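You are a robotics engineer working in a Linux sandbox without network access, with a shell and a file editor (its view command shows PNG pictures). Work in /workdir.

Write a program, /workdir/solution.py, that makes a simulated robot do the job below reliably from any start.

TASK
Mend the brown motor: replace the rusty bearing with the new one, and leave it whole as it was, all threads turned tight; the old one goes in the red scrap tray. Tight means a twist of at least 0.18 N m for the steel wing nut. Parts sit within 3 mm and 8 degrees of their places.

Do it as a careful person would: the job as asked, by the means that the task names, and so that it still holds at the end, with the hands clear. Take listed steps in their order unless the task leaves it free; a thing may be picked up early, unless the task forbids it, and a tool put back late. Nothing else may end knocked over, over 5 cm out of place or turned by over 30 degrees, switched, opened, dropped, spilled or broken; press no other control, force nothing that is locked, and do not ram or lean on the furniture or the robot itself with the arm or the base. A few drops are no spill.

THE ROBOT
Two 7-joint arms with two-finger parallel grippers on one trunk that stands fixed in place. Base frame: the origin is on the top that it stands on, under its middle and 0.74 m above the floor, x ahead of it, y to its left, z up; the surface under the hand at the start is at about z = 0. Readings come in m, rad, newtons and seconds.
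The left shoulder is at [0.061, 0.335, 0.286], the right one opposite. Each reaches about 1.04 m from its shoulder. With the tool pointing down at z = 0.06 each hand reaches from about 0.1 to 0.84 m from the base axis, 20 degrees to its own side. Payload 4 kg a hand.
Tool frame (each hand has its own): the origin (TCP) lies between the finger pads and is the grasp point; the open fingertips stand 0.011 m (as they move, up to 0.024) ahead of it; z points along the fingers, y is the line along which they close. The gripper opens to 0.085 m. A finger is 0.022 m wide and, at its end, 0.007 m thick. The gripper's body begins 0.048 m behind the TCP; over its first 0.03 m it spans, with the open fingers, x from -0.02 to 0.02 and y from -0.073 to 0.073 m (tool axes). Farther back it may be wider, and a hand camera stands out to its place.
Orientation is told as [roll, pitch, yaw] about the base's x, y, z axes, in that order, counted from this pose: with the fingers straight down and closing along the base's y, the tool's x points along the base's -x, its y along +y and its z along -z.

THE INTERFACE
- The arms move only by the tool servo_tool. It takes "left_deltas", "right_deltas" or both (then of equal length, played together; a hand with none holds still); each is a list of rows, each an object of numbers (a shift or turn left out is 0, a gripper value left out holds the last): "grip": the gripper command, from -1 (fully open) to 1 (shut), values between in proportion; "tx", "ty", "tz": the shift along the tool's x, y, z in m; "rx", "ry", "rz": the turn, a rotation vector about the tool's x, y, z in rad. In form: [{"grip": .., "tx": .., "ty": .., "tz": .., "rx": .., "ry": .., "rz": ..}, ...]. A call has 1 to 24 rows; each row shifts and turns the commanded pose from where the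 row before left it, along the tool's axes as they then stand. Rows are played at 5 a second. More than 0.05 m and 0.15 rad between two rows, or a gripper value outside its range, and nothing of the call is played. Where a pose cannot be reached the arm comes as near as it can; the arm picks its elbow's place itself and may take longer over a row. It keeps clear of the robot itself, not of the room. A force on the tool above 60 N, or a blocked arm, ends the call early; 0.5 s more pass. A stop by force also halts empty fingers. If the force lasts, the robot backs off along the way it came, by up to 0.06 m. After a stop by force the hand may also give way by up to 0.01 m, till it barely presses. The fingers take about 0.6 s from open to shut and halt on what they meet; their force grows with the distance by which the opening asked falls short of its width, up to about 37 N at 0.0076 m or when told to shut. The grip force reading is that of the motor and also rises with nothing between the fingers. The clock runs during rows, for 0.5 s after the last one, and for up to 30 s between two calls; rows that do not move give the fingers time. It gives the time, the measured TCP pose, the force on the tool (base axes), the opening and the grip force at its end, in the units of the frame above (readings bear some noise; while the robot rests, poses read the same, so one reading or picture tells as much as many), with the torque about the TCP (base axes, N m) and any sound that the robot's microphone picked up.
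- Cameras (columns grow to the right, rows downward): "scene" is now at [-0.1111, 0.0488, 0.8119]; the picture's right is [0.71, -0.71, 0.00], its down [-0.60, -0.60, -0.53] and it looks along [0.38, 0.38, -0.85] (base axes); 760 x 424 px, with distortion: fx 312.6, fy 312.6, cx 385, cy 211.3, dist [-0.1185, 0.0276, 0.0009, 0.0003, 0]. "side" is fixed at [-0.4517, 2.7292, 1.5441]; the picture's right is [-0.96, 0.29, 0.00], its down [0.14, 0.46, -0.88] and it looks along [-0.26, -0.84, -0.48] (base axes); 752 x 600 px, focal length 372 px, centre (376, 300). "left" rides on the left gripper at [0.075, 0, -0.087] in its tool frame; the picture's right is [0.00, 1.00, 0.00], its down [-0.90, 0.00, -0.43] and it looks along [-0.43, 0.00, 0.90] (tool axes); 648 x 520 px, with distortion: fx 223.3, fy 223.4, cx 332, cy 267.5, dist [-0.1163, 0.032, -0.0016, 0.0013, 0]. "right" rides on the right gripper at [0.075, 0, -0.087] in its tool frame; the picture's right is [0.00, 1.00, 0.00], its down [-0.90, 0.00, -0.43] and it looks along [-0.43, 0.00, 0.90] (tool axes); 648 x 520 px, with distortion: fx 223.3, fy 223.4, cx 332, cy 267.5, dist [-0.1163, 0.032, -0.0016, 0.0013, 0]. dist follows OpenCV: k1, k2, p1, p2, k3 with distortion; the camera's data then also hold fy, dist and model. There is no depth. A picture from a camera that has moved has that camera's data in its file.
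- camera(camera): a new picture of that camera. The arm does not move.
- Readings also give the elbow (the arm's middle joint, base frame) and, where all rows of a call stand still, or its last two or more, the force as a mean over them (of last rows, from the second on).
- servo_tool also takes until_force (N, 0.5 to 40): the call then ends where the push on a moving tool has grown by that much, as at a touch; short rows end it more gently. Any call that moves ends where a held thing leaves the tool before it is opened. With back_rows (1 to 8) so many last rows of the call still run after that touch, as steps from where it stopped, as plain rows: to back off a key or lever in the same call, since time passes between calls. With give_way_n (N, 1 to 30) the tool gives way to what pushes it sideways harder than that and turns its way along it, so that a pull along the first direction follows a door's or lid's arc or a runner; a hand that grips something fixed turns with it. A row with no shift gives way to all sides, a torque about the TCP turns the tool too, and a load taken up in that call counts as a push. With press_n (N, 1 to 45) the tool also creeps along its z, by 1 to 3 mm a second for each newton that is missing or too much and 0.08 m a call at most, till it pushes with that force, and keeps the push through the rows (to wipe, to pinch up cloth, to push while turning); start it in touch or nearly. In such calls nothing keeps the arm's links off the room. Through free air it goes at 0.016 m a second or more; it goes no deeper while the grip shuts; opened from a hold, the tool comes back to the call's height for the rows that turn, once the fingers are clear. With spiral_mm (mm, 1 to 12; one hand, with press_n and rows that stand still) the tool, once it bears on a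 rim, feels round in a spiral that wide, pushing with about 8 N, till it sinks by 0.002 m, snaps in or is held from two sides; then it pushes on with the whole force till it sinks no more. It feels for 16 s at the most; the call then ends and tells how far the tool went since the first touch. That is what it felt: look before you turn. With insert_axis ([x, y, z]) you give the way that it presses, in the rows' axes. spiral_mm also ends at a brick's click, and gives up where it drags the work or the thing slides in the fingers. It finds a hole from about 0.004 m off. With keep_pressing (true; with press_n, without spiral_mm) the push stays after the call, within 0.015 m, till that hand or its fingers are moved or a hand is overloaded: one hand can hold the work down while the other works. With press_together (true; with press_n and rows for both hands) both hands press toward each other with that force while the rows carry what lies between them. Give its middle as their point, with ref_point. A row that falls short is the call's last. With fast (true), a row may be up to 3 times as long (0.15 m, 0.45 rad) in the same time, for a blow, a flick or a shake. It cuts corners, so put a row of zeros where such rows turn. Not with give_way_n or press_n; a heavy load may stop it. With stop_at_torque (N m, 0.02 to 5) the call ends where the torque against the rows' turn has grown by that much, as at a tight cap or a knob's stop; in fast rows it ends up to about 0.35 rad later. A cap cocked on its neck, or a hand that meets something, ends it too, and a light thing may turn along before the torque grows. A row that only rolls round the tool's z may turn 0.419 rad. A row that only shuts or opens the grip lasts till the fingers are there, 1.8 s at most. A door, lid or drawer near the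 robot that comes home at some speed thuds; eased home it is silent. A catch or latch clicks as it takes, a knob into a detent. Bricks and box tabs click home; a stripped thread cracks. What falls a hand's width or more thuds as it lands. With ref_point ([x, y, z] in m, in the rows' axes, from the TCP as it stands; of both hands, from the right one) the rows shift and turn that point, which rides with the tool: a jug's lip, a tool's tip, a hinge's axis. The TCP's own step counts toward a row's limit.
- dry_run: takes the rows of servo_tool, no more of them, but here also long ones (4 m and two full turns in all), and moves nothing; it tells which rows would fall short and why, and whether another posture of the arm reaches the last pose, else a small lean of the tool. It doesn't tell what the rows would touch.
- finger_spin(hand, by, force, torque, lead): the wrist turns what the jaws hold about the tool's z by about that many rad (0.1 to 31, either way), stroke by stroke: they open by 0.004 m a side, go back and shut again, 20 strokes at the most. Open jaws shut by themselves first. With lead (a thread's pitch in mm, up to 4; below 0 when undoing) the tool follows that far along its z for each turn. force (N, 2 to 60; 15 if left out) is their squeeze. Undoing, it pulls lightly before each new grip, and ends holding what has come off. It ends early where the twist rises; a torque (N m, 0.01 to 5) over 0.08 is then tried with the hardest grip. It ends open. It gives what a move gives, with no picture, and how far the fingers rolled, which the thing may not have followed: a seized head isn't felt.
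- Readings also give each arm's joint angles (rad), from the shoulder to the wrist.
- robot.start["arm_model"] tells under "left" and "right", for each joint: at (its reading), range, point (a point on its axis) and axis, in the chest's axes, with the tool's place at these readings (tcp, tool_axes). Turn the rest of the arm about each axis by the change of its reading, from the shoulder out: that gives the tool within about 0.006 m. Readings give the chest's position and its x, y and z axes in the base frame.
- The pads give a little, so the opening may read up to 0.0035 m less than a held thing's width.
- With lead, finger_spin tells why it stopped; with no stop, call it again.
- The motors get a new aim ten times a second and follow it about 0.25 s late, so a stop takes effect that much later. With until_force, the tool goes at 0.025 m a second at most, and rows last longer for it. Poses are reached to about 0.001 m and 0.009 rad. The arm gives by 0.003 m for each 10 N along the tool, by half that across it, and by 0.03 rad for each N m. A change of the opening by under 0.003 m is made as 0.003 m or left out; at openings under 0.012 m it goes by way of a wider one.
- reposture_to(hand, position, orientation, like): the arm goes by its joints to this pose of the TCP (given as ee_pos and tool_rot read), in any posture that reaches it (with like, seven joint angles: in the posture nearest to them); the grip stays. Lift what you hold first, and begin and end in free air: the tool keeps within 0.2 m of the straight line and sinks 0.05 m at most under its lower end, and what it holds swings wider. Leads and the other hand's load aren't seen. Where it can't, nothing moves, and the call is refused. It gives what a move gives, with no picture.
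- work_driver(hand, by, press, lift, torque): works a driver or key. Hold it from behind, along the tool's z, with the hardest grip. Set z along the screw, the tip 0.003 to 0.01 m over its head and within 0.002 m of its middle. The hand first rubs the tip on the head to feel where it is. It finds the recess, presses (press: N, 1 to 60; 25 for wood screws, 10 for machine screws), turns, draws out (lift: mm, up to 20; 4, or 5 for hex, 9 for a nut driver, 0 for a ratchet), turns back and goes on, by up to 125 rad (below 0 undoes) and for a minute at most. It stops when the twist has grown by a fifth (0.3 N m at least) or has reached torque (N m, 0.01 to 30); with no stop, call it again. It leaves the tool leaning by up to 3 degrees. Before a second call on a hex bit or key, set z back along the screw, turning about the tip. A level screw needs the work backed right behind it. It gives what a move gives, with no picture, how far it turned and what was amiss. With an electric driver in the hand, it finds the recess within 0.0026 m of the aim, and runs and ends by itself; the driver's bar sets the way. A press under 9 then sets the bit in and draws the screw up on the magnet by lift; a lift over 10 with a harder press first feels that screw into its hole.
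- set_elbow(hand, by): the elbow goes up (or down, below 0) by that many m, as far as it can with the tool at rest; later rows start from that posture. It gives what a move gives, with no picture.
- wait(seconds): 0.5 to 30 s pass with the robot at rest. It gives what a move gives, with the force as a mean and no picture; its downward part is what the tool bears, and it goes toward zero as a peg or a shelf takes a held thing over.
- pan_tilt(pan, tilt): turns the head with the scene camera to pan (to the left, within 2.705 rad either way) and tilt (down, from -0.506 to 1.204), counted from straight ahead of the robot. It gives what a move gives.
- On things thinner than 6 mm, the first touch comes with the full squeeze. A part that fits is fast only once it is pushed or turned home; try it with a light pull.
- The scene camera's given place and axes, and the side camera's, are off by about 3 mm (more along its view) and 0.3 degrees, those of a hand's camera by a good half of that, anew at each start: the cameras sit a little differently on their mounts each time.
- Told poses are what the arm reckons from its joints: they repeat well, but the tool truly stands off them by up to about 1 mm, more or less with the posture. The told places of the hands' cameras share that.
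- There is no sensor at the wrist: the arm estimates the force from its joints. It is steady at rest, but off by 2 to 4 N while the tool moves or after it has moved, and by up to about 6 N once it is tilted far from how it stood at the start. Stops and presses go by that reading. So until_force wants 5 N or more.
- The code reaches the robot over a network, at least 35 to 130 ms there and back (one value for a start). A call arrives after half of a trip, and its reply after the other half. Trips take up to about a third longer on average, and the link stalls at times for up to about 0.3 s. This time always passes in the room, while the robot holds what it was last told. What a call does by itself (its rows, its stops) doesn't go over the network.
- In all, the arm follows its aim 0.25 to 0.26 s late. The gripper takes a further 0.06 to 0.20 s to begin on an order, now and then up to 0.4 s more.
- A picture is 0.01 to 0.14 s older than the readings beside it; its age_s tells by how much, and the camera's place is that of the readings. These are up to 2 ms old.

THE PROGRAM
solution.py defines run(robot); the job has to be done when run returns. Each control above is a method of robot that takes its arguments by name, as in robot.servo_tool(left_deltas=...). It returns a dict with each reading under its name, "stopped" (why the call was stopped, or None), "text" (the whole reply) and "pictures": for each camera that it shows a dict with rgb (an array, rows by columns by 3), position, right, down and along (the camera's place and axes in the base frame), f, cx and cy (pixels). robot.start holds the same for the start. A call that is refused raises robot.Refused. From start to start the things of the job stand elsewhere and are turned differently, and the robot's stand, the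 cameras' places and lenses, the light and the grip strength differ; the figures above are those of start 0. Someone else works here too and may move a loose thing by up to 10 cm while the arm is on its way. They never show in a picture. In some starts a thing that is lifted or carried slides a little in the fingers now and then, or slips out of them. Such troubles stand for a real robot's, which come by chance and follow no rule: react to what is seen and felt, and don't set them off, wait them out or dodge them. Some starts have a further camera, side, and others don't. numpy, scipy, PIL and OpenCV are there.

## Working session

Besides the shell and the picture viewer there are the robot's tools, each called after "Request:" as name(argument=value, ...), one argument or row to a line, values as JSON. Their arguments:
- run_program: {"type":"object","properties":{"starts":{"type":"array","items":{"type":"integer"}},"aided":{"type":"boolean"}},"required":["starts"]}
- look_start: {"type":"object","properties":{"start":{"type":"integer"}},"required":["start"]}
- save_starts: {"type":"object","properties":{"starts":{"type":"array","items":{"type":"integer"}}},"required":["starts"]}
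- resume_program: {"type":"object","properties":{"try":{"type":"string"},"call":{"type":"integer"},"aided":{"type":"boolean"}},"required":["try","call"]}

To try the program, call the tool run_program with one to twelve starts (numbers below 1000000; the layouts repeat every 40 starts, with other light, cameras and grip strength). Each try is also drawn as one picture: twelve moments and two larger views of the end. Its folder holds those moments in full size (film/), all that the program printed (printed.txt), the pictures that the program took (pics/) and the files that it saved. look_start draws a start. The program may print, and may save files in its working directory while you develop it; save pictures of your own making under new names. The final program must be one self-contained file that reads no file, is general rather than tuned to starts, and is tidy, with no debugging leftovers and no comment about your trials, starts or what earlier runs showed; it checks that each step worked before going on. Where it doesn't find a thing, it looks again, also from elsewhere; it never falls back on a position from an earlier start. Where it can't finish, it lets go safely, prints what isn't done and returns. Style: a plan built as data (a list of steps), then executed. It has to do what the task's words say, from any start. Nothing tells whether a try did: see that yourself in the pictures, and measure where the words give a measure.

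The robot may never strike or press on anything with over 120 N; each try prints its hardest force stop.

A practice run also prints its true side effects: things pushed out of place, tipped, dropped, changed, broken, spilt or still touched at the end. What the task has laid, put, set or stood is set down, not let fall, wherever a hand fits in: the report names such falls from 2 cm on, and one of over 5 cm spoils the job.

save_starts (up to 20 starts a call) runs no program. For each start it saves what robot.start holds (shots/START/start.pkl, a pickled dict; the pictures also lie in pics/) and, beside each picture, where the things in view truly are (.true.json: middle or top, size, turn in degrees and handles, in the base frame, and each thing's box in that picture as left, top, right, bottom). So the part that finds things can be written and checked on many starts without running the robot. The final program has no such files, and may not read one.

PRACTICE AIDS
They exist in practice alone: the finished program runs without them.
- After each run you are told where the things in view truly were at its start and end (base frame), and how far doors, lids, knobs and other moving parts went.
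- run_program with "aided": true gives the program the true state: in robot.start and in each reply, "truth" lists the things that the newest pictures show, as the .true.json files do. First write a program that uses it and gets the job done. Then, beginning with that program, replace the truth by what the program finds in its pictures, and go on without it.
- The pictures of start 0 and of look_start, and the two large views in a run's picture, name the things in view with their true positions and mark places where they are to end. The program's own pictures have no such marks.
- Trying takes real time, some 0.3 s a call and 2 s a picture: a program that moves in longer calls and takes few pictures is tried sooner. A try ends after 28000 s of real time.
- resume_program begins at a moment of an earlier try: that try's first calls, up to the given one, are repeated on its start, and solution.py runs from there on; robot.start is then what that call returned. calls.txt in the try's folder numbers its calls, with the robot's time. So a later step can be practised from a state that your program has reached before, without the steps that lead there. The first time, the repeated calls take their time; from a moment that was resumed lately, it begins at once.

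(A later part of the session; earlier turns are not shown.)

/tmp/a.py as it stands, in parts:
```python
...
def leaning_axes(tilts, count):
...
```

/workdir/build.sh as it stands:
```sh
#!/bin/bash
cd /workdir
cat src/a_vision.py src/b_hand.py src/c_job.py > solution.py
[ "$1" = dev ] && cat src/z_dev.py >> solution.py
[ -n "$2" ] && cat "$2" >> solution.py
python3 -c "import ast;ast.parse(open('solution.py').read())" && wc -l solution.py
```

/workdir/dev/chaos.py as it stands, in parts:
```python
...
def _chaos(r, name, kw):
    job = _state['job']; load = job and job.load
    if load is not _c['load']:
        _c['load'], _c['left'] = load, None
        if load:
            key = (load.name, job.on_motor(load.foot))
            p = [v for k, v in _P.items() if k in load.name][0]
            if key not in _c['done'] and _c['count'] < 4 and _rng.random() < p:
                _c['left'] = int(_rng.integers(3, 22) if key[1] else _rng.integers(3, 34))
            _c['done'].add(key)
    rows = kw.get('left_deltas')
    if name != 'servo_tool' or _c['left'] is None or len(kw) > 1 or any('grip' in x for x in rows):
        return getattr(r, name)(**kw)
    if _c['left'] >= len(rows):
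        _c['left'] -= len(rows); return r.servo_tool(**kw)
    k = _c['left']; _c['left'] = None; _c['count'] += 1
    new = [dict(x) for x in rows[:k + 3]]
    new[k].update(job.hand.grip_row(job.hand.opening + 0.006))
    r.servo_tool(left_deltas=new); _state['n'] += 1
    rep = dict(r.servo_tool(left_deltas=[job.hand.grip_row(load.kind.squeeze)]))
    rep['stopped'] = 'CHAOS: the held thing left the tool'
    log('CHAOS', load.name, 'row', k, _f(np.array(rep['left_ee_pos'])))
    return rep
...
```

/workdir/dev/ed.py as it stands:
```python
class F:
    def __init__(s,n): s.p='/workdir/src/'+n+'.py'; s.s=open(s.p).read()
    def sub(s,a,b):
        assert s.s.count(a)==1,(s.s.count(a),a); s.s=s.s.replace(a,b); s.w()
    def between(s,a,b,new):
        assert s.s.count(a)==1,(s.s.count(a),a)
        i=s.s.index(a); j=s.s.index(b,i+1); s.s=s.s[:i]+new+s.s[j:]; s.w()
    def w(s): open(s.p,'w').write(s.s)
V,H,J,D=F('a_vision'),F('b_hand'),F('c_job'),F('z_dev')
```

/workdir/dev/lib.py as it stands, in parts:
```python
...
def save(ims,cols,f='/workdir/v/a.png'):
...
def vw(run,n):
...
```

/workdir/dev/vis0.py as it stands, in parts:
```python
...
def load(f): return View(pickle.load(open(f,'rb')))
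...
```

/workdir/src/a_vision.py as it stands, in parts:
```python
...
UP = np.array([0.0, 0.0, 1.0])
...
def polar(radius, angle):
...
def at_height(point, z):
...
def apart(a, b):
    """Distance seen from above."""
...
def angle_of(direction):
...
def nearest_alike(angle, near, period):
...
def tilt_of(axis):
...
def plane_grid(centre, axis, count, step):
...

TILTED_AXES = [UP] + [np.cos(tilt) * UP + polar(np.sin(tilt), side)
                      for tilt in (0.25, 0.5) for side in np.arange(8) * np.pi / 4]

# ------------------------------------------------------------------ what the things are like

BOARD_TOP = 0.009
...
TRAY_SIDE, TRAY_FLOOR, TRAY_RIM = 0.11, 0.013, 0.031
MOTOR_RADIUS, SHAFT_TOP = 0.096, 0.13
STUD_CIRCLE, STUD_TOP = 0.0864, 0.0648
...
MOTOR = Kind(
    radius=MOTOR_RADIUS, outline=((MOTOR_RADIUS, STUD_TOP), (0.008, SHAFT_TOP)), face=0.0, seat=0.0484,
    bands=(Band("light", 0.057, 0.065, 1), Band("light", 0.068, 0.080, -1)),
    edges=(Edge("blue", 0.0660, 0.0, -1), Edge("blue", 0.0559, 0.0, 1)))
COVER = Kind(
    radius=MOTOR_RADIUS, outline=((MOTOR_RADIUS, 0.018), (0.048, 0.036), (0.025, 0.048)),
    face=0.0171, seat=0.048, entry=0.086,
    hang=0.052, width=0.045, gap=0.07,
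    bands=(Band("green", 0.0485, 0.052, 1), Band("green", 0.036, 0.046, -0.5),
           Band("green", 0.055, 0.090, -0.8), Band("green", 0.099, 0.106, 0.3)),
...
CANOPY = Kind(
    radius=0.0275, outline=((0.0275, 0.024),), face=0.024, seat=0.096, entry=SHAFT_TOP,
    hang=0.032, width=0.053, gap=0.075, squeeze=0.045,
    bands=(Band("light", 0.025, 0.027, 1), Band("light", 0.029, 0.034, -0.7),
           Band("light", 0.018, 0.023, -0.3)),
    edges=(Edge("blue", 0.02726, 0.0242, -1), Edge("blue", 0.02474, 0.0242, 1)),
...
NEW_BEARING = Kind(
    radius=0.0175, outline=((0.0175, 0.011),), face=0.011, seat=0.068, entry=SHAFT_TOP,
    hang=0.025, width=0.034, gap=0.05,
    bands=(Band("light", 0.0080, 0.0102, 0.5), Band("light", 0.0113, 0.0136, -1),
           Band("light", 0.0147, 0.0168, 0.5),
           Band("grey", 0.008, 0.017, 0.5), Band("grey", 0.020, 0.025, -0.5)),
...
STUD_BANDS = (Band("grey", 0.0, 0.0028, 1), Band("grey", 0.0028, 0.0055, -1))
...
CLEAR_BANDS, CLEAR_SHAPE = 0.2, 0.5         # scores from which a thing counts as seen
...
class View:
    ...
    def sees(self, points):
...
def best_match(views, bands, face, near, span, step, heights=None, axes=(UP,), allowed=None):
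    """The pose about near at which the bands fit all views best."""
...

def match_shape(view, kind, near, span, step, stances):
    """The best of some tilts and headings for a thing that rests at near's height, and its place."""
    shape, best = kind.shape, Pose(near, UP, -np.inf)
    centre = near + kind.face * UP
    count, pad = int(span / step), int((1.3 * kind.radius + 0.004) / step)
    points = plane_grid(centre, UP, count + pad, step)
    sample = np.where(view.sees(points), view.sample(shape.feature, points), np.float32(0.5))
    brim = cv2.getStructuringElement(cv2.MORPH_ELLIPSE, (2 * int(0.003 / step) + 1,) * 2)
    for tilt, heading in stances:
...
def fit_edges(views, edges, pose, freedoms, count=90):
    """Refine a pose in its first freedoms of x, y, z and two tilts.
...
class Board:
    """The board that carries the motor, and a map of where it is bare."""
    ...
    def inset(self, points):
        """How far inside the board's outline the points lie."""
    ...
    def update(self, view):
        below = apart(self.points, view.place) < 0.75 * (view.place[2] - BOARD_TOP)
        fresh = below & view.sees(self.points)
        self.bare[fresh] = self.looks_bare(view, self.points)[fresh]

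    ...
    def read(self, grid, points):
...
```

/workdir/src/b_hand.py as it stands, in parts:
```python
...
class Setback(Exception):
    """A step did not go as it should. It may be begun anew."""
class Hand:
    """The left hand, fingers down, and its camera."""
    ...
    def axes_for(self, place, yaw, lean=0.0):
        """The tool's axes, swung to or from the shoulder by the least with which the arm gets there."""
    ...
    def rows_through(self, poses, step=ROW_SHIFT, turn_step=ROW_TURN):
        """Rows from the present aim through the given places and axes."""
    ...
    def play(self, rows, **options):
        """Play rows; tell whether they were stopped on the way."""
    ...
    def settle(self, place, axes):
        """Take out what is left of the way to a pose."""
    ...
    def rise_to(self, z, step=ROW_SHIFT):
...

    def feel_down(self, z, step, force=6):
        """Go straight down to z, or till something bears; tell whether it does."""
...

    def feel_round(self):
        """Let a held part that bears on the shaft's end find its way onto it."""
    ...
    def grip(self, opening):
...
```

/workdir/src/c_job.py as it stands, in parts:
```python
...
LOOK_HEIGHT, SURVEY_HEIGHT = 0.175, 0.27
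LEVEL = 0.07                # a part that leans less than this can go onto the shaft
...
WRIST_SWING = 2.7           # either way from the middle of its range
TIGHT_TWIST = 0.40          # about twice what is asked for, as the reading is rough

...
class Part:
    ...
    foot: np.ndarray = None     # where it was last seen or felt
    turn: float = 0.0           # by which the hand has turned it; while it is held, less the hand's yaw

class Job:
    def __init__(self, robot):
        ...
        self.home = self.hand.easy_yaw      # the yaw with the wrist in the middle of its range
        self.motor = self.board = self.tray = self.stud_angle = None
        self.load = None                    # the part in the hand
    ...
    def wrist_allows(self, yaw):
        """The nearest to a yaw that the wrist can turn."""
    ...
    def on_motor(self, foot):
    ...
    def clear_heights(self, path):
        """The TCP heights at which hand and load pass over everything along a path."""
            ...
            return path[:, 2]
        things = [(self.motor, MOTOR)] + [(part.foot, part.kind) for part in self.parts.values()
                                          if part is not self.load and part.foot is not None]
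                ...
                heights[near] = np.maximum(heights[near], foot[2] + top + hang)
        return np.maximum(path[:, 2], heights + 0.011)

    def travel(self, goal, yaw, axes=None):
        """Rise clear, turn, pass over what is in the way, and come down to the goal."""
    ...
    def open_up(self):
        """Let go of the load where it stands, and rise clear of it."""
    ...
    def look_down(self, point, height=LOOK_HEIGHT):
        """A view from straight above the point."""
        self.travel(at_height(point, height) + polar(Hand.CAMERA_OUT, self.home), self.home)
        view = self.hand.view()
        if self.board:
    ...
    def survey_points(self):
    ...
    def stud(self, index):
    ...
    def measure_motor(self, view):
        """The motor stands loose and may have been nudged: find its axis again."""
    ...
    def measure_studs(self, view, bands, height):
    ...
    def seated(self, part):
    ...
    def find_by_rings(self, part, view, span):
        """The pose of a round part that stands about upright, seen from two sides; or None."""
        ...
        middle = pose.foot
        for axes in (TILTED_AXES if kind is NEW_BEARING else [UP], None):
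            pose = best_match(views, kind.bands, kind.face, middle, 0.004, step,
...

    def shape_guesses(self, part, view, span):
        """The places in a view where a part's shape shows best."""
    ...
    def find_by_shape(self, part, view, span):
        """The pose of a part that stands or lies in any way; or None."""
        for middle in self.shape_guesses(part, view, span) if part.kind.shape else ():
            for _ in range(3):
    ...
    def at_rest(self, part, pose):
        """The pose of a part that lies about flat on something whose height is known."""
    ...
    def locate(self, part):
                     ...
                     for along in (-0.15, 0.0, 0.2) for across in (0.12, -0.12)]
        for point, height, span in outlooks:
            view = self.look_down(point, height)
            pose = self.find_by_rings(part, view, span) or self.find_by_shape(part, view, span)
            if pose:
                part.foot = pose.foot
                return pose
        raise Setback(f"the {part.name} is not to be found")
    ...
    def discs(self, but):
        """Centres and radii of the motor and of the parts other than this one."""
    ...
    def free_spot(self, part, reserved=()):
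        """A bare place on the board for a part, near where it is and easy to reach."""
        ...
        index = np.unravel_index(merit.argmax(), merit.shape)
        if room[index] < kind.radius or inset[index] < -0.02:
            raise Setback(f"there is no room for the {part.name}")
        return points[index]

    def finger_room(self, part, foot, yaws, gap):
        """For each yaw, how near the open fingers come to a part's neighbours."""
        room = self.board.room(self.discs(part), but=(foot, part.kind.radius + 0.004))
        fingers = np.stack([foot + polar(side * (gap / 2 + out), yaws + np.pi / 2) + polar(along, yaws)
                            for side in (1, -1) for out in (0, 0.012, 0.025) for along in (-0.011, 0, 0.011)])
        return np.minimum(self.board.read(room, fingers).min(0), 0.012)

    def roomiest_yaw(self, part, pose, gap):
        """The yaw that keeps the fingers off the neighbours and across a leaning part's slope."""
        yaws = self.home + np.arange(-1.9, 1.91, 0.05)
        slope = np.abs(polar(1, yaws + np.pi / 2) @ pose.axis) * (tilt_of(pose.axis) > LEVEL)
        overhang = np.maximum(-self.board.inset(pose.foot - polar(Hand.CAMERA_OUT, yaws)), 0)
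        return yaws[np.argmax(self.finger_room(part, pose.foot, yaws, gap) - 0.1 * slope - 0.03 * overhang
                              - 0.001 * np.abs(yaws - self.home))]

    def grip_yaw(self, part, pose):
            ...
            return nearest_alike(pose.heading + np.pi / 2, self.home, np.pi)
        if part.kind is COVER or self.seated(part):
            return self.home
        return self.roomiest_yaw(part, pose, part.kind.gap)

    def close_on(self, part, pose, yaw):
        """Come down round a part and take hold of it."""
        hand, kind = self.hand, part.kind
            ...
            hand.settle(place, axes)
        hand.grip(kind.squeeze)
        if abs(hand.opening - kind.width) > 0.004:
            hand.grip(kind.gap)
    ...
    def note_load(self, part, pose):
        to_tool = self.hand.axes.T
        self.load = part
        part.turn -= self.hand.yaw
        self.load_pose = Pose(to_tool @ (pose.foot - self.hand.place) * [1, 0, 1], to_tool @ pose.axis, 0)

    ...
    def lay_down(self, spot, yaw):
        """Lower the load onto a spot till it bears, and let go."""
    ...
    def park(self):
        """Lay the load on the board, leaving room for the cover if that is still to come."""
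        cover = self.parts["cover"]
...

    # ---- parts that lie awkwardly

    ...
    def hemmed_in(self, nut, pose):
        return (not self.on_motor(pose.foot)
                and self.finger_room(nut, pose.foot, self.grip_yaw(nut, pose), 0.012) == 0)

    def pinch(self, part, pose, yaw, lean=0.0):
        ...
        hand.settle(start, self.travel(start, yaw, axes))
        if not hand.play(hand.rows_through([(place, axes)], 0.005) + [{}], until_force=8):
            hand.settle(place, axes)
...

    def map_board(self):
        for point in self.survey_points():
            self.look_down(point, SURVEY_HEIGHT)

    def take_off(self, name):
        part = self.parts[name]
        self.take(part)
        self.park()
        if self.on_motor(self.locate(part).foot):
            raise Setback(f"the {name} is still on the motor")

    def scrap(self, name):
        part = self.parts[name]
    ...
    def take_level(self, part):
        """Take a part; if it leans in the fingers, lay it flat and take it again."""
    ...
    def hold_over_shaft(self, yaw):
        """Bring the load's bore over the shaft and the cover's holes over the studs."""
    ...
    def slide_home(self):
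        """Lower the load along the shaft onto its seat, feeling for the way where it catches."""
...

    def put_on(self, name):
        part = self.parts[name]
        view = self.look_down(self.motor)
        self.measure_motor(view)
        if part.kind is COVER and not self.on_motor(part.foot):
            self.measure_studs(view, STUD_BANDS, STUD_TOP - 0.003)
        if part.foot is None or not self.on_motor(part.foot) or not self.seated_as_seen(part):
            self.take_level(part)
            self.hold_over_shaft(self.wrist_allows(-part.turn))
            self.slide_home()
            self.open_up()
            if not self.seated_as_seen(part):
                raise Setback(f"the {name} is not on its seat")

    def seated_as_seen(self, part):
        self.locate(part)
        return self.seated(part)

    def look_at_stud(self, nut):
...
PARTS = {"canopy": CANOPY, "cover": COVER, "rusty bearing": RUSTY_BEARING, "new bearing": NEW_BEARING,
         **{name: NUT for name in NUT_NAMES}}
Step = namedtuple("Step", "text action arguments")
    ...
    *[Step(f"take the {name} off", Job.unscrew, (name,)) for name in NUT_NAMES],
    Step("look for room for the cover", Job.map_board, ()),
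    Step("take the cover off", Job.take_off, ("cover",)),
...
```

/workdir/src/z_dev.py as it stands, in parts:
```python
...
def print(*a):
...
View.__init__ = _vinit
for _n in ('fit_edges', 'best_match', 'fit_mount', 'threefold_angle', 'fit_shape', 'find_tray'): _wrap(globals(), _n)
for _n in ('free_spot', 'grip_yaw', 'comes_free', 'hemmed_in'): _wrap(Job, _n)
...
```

```bash
cd /workdir && cat > /tmp/e.py <<'E'
exec(open('/workdir/dev/ed.py').read())
V.between('TILTED_AXES = [UP]','# ------------------------------------------------------------------ what the things','''def leaning_axes(tilts, count):
    return [np.cos(tilt) * UP + polar(np.sin(tilt), side)
            for tilt in tilts for side in np.arange(count) * 2 * np.pi / count]


''')
V.sub('''def match_shape(view''','''def match_leaning(views, kind, near, span):
    """The pose about near of a large round thing that may lean far, from the board up to the shaft's top."""
    pose = best_match(views, kind.bands, kind.face, near, span, 0.004, np.arange(0.01, SHAFT_TOP, 0.012),
                      leaning_axes((0.15, 0.35, 0.55, 0.75), 12))
    for size in (1, 1, 0.5, 0.25):
        middle, steps = pose.foot + kind.face * (pose.axis - UP), size * np.array([-1, 0, 1])
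        turns = Rotation.from_rotvec(list(product(0.1 * steps, 0.1 * steps, [0])))
        pose = best_match(views, kind.bands, kind.face, middle, 0.006, 0.0015, middle[2] + 0.005 * steps,
                          turns.apply(pose.axis))
    return pose


def match_shape(view''')
V.sub('''        below = apart(self.points, view.place) < 0.75 * (view.place[2] - BOARD_TOP)
        fresh = below & view.sees(self.points)
''','''        """Map what a view shows of the board below it, but for where the motor hides that."""
        height = view.place[2] - BOARD_TOP
        fresh = (apart(self.points, view.place) < 0.75 * height) & view.sees(self.points)
        for radius, top in MOTOR.outline:
            passing = self.points + (view.place - self.points) * (top - BOARD_TOP) / height
            fresh &= apart(passing, self.motor) > max(radius, CANOPY.radius)
''')
J.sub('''    turn: float = 0.0 ''','''    tilt: float = 0.0           # by which it leans there
    turn: float = 0.0 ''')
J.sub("self.motor = self.board = self.tray = self.stud_angle = None","self.motor = self.board = self.tray = self.stud_angle = self.cover_spot = None")
J.between("        things = [(self.motor, MOTOR)]","        return np.maximum(path[:, 2], heights","""        things = [Part("motor", MOTOR, self.motor)] + [
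            part for part in self.parts.values() if part is not self.load and part.foot is not None]
        moving = self.hand.outline + ([(self.load.kind.radius, self.hang)] if self.load else [])
        heights = np.full(len(path), TRAY_RIM + self.hang)
        for thing in things:
            for (radius, top), (reach, hang) in product(thing.kind.outline, moving):
                near = apart(path, thing.foot) < radius + reach + 0.006
                near = np.convolve(near, np.ones(3))[1:-1] > 0
                heights[near] = np.maximum(heights[near], thing.foot[2] + top + radius * np.sin(thing.tilt) + hang)
""")
J.sub("""        self.travel(at_height(point, height) + polar(Hand.CAMERA_OUT, self.home), self.home)
""","""        place = at_height(point, height) + polar(Hand.CAMERA_OUT, self.home)
        self.travel(at_height(place, self.clear_heights(place[None])[0]), self.home)
""")
J.sub("TILTED_AXES if kind is NEW_BEARING else [UP]","[UP] + leaning_axes((0.25, 0.5) if kind is NEW_BEARING else (), 8)")
J.sub('''    def shape_guesses(self''','''    def find_leaning(self, part, view, span):
        """The pose of the cover where it has come to lean on something; or None."""
        pose = match_leaning([view], part.kind, view.place, span)
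        if pose.score < CLEAR_BANDS:
            return None
        views = [self.look_down(pose.foot + polar(out, self.home), SURVEY_HEIGHT) for out in (0.04, -0.04)]
        pose = fit_edges(views, part.kind.edges, match_leaning(views, part.kind, pose.foot, 0.04), 5)
        return self.at_rest(part, pose) if pose.score > 0.45 else None

    def shape_guesses(self''')
J.sub("in self.shape_guesses(part, view, span) if part.kind.shape else ():","in self.shape_guesses(part, view, span):")
J.sub("""        for point, height, span in outlooks:
            view = self.look_down(point, height)
            pose = self.find_by_rings(part, view, span) or self.find_by_shape(part, view, span)
            if pose:
                part.foot = pose.foot
""","""        find_fallen = self.find_leaning if part.kind is COVER else self.find_by_shape
        for point, height, span in outlooks:
            view = self.look_down(point, height)
            pose = self.find_by_rings(part, view, span) or find_fallen(part, view, span)
            if pose:
                part.foot, part.tilt = pose.foot, tilt_of(pose.axis)
""")
J.sub("""        if room[index] < kind.radius or inset[index] < -0.02:
            raise Setback(f"there is no room for the {part.name}")
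        return points[index]
""","""        if room[index] < kind.radius or inset[index] < -0.02:
            raise Setback(f"there is no room for the {part.name}")
        return points[index]
""")
J.between("        room = self.board.room(self.discs(part), but=(foot, part.kind.radius + 0.004))","    def roomiest_yaw","""        fingers = np.stack([foot + polar(side * (gap / 2 + out), yaws + np.pi / 2) + polar(along, yaws)
                            for side in (1, -1) for out in (0, 0.012, 0.025) for along in (-0.011, 0, 0.011)])
        if self.on_motor(foot):
            posts = [(self.stud(index), 0.008) for index in range(3)]
            posts.append((self.motor, 0.048 if self.seated(self.parts["cover"]) else 0.013))
            room = np.min([apart(fingers, centre) - radius for centre, radius in posts], 0)
        else:
            room = self.board.read(self.board.room(self.discs(part), (foot, part.kind.radius + 0.004)), fingers)
        return np.clip(room.min(0), 0, 0.012)

""")
J.sub("""        if part.kind is COVER or self.seated(part):
            return self.home
""","""        if part.kind is COVER and part.tilt > LEVEL:
            return nearest_alike(angle_of(pose.axis), self.home, np.pi)
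        if part.kind is COVER or self.seated(part):
            return self.home
""")
J.between('''        """Come down round a part and take hold of it."""''',"        hand.grip(kind.squeeze)\n        if abs(hand.opening - kind.width)",'''        """Come down round a part and take hold of it; the hand leans as the cover does."""
        hand, kind = self.hand, part.kind
        back = pose.axis if kind is COVER else UP
        place = pose.foot + kind.face / 2 * (pose.axis - back) + kind.hang * back
        floor = BOARD_TOP if self.board.inset(place) > -0.017 else 0.0
        place[2] = max(place[2], floor + Hand.FINGER_TIP)
        axes = hand.axes_for(place, yaw, -np.arcsin(polar(1, yaw) @ back))
        hand.grip(kind.gap)
        hand.settle(place + 0.025 * back, self.travel(place + 0.025 * back, yaw, axes))
        if hand.feel_toward(place, 0.005, force=8):
            if hand.place[2] > place[2] + 0.003:
                raise Setback(f"the fingers met something beside the {part.name}")
            hand.rise_to(hand.place[2] + 0.003)
        else:
            hand.settle(place, axes)
''')
J.sub("        if not hand.play(hand.rows_through([(place, axes)], 0.005) + [{}], until_force=8):","        if not hand.feel_toward(place, 0.005, force=8):")
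H.between("    def feel_down(self","    def feel_round",'''    def feel_toward(self, place, step, force):
        """Go straight to a place, or till something bears; tell whether it does."""
        return self.play(self.rows_through([(place, self.aim_axes)], step) + [{}], until_force=force)

    def feel_down(self, z, step, force=6):
        return self.feel_toward(at_height(self.aim, z), step, force)

''')
J.sub("""        self.load = part
        part.turn -= self.hand.yaw
""","""        self.load = part
        part.tilt, part.turn = 0.0, part.turn - self.hand.yaw
""")
J.between('''        """Lay the load on the board, leaving room''',"    # ---- parts that lie awkwardly",'''        """Lay the load on the board, where one spot is kept for the cover."""
        if self.load.kind is COVER:
            return self.lay_down(self.cover_spot, self.home)
        kept = [(self.cover_spot, COVER.radius)] if self.on_motor(self.parts["cover"].foot) else []
        self.lay_down(self.free_spot(self.load, kept), self.home)

''')
J.sub("""        return (not self.on_motor(pose.foot)
                and self.finger_room(nut, pose.foot, self.grip_yaw(nut, pose), 0.012) == 0)
""","""        return self.finger_room(nut, pose.foot, self.grip_yaw(nut, pose), 0.012) == 0
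""")
J.between("    def map_board(self):","    def take_off(self",'''    def map_board(self):
        for point in self.survey_points():
            self.look_down(point, SURVEY_HEIGHT)
        self.cover_spot = self.free_spot(self.parts["cover"])

    def clear_cover_spot(self):
        for part in self.parts.values():
            if part.foot is not None and apart(part.foot, self.cover_spot) < COVER.radius + part.kind.radius:
                self.take_off(part.name)
        self.map_board()

''')
J.sub('Step("look for room for the cover", Job.map_board, ())','Step("make room for the cover", Job.clear_cover_spot, ())')
J.between("    def put_on(self","    def seated_as_seen",'''    def put_on(self, name):
        part = self.parts[name]
        if self.seated_as_seen(part):
            return
        if part.kind is COVER and part.foot[2] > BOARD_TOP + 0.005:
            self.take_off(name)
        view = self.look_down(self.motor)
        self.measure_motor(view)
        if part.kind is COVER:
            self.measure_studs(view, STUD_BANDS, STUD_TOP - 0.003)
        self.take_level(part)
        self.hold_over_shaft(self.wrist_allows(-part.turn))
        self.slide_home()
        self.open_up()
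        if not self.seated_as_seen(part):
            raise Setback(f"the {name} is not on its seat")

''')
J.sub("TIGHT_TWIST = 0.40          # about twice","TIGHT_TWIST = 0.45          # over twice")
D.sub("'fit_shape', 'find_tray')","'fit_shape', 'find_tray', 'match_leaning')")
E
python3 /tmp/e.py && ./build.sh dev && python3 dev/mock.py 2>&1 | tail -5; sed -n 1,40p dev/exp_drop.py
```

```text
1566 solution.py
find the motor: there is no room for the cover


# ---- experiment: drop parts on purpose, then make them ready
_rng = np.random.default_rng(int.from_bytes(os.urandom(4), 'little'))
def _drop(job, name, height, lean):
    part, hand = job.parts[name], job.hand
    job.take(part)
    yaw = job.home + _rng.uniform(-1.2, 1.2)
    spot = job.board.point(0.17 + _rng.uniform(-0.01, 0.02), -0.02 + _rng.uniform(-0.03, 0.03))
    place = at_height(spot, BOARD_TOP + height + job.hang)
    job.travel(place, yaw)
    if lean:
        a = np.pi * _rng.integers(2) + (0 if part.kind is NUT else np.pi / 2) + _rng.uniform(-0.4, 0.4)
        way_ = hand.aim_axes @ [np.cos(a), np.sin(a), 0]
        up = place + 0.02 * UP
        hand.go(hand.rows_through([(up, Rotation.from_rotvec(lean * way_).as_matrix() @ hand.aim_axes)]) + [{}])
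    job.open_up()
    hand.wait(1.0)
    hand.go(hand.rows_through([(hand.aim + 0.03 * UP, hand.axes_for(hand.aim, yaw))]))
    log('DROPPED', name, height, lean)
def _ready(job, name):
    p = job.make_ready(job.parts[name]); log('READY', name, _f(p))
def _park(job, name):
    job.take(job.parts[name]); job.lay_down(job.board.point(-0.17, -0.1 if 'nut' in name else -0.03), job.home)
def _under(job, name):
    part, hand = job.parts[name], job.hand
    pose = job.make_ready(part)
    outward = polar(1, job.stud_angle + THIRD * (_rng.integers(3) + _rng.uniform(0.15, 0.85)))
    yaw = nearest_alike(angle_of(outward), job.home, np.pi)
    lean = -0.35 * polar(1, yaw) @ outward
    job.take(part); job.lay_down(at_height(job.motor, BOARD_TOP) + 0.135 * outward, job.home + _rng.uniform(-1.5, 1.5) * (part.kind is not NUT) if part.kind is not NUT else yaw + _rng.uniform(-0.5, 0.5))
    pose = job.locate(part)
    job.pinch(part, pose, yaw, lean)
    hand.play(hand.rows_through([(hand.aim + 0.002 * UP, hand.aim_axes), (hand.aim + 0.002 * UP - _rng.uniform(0.03, 0.045) * outward, hand.aim_axes)], 0.004), until_force=6)
    job.load = None
    hand.grip(part.kind.shape.width + 0.014)
    hand.go(hand.rows_through([(hand.aim + 0.03 * outward, hand.aim_axes), (hand.aim + 0.04 * outward + 0.07 * UP, hand.aim_axes)], 0.01))
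    part.foot = at_height(job.motor, BOARD_TOP) + 0.16 * outward
    log('UNDER', name)
N = NUT_NAMES[0]
```

```bash
cd /workdir && cat > dev/t_spot.py <<'E'
import sys
exec(open('/workdir/dev/lib.py').read())
exec(open('/workdir/src/b_hand.py').read()); exec(open('/workdir/src/c_job.py').read())
class H: shoulder=np.array([0.061,0.335,0.286])
ims=[]
for d in sorted(glob.glob('/workdir/runs/'+sys.argv[1]+'*')):
    r=os.path.basename(d)
    try: st=pickle.load(open(d+'/state1.pkl','rb'))
    except Exception: continue
    job=Job.__new__(Job); job.hand=H; job.motor=st['motor']; job.parts={n:Part(n,k,st['feet'][n]) for n,k in PARTS.items()}
    b=Board.__new__(Board); b.motor=at_height(job.motor,BOARD_TOP); b.points=plane_grid(b.motor,UP,int(0.42/b.STEP),b.STEP); b.bare=np.zeros(b.points.shape[:2],bool); b.angle=st['board']
    job.board=b
    for i in (8,9): b.update(vw(r,i))
    c=job.parts['cover']
    try:
        s=job.free_spot(c); room=b.read(b.room(job.discs(c)),s); print(r,s*1e3,'room %.0f inset %.0f reach %.0f'%(room*1e3,b.inset(s)*1e3,apart(s,H.shoulder)*1e3))
    except Setback as e: print(r,e); s=None
    im=np.dstack([b.bare*255]*3).astype(np.uint8)
    if s is not None: cv2.circle(im,tuple(int(x) for x in ((s-b.points[0,0])[:2]/b.STEP)),48,(255,0,0),1)
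    ims.append(cv2.resize(im[::-1],None,fx=0.6,fy=0.6,interpolation=cv2.INTER_AREA))
save(ims,6)
E
python3 dev/t_spot.py 016
```

```text
016_start10 [405.15 348.81   9.  ] room 120 inset 92 reach 344
016_start12 [403.8  348.94   9.  ] room 120 inset 94 reach 343
016_start15 [636.66 638.62   9.  ] room 120 inset 134 reach 651
016_start16 [593.3  741.62   9.  ] room 114 inset 98 reach 670
016_start19 [594.89 740.85   9.  ] room 114 inset 98 reach 671
016_start20 [404.55 350.04   9.  ] room 120 inset 96 reach 344
016_start23 [437.55 383.64   9.  ] room 119 inset 94 reach 380
016_start28 [403.64 349.08   9.  ] room 120 inset 94 reach 343
016_start3 [373.97 322.86   9.  ] room 120 inset 99 reach 313
016_start30 [370.48 362.51   9.  ] room 121 inset 126 reach 311
016_start4 [592.77 742.71   9.  ] room 114 inset 97 reach 670
016_start5 [590.67 745.13   9.  ] room 115 inset 96 reach 670
```

View /workdir/v/a.png

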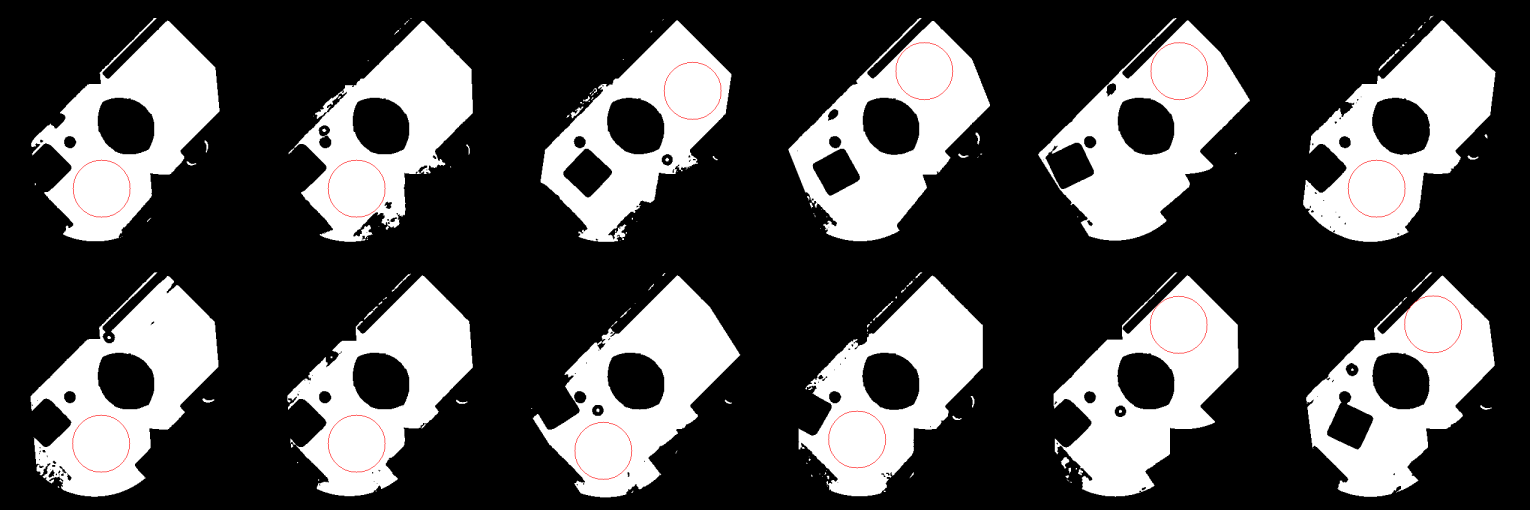

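```bash
cd /workdir && sed -i "s/^_P = .*/_P = {'cover': 0.95, 'canopy': 0.4, 'rusty': 0.5, 'new': 0.5, 'nut': 0.15}/; s/_c\['count'\] < 4/_c['count'] < 5/; s/_rng.integers(3, 22) if key\[1\] else _rng.integers(3, 34)/_rng.integers(7, 20) if key[1] else _rng.integers(8, 30)/" dev/chaos.py && ./build.sh dev dev/chaos.py
```

```text
1596 solution.py
```

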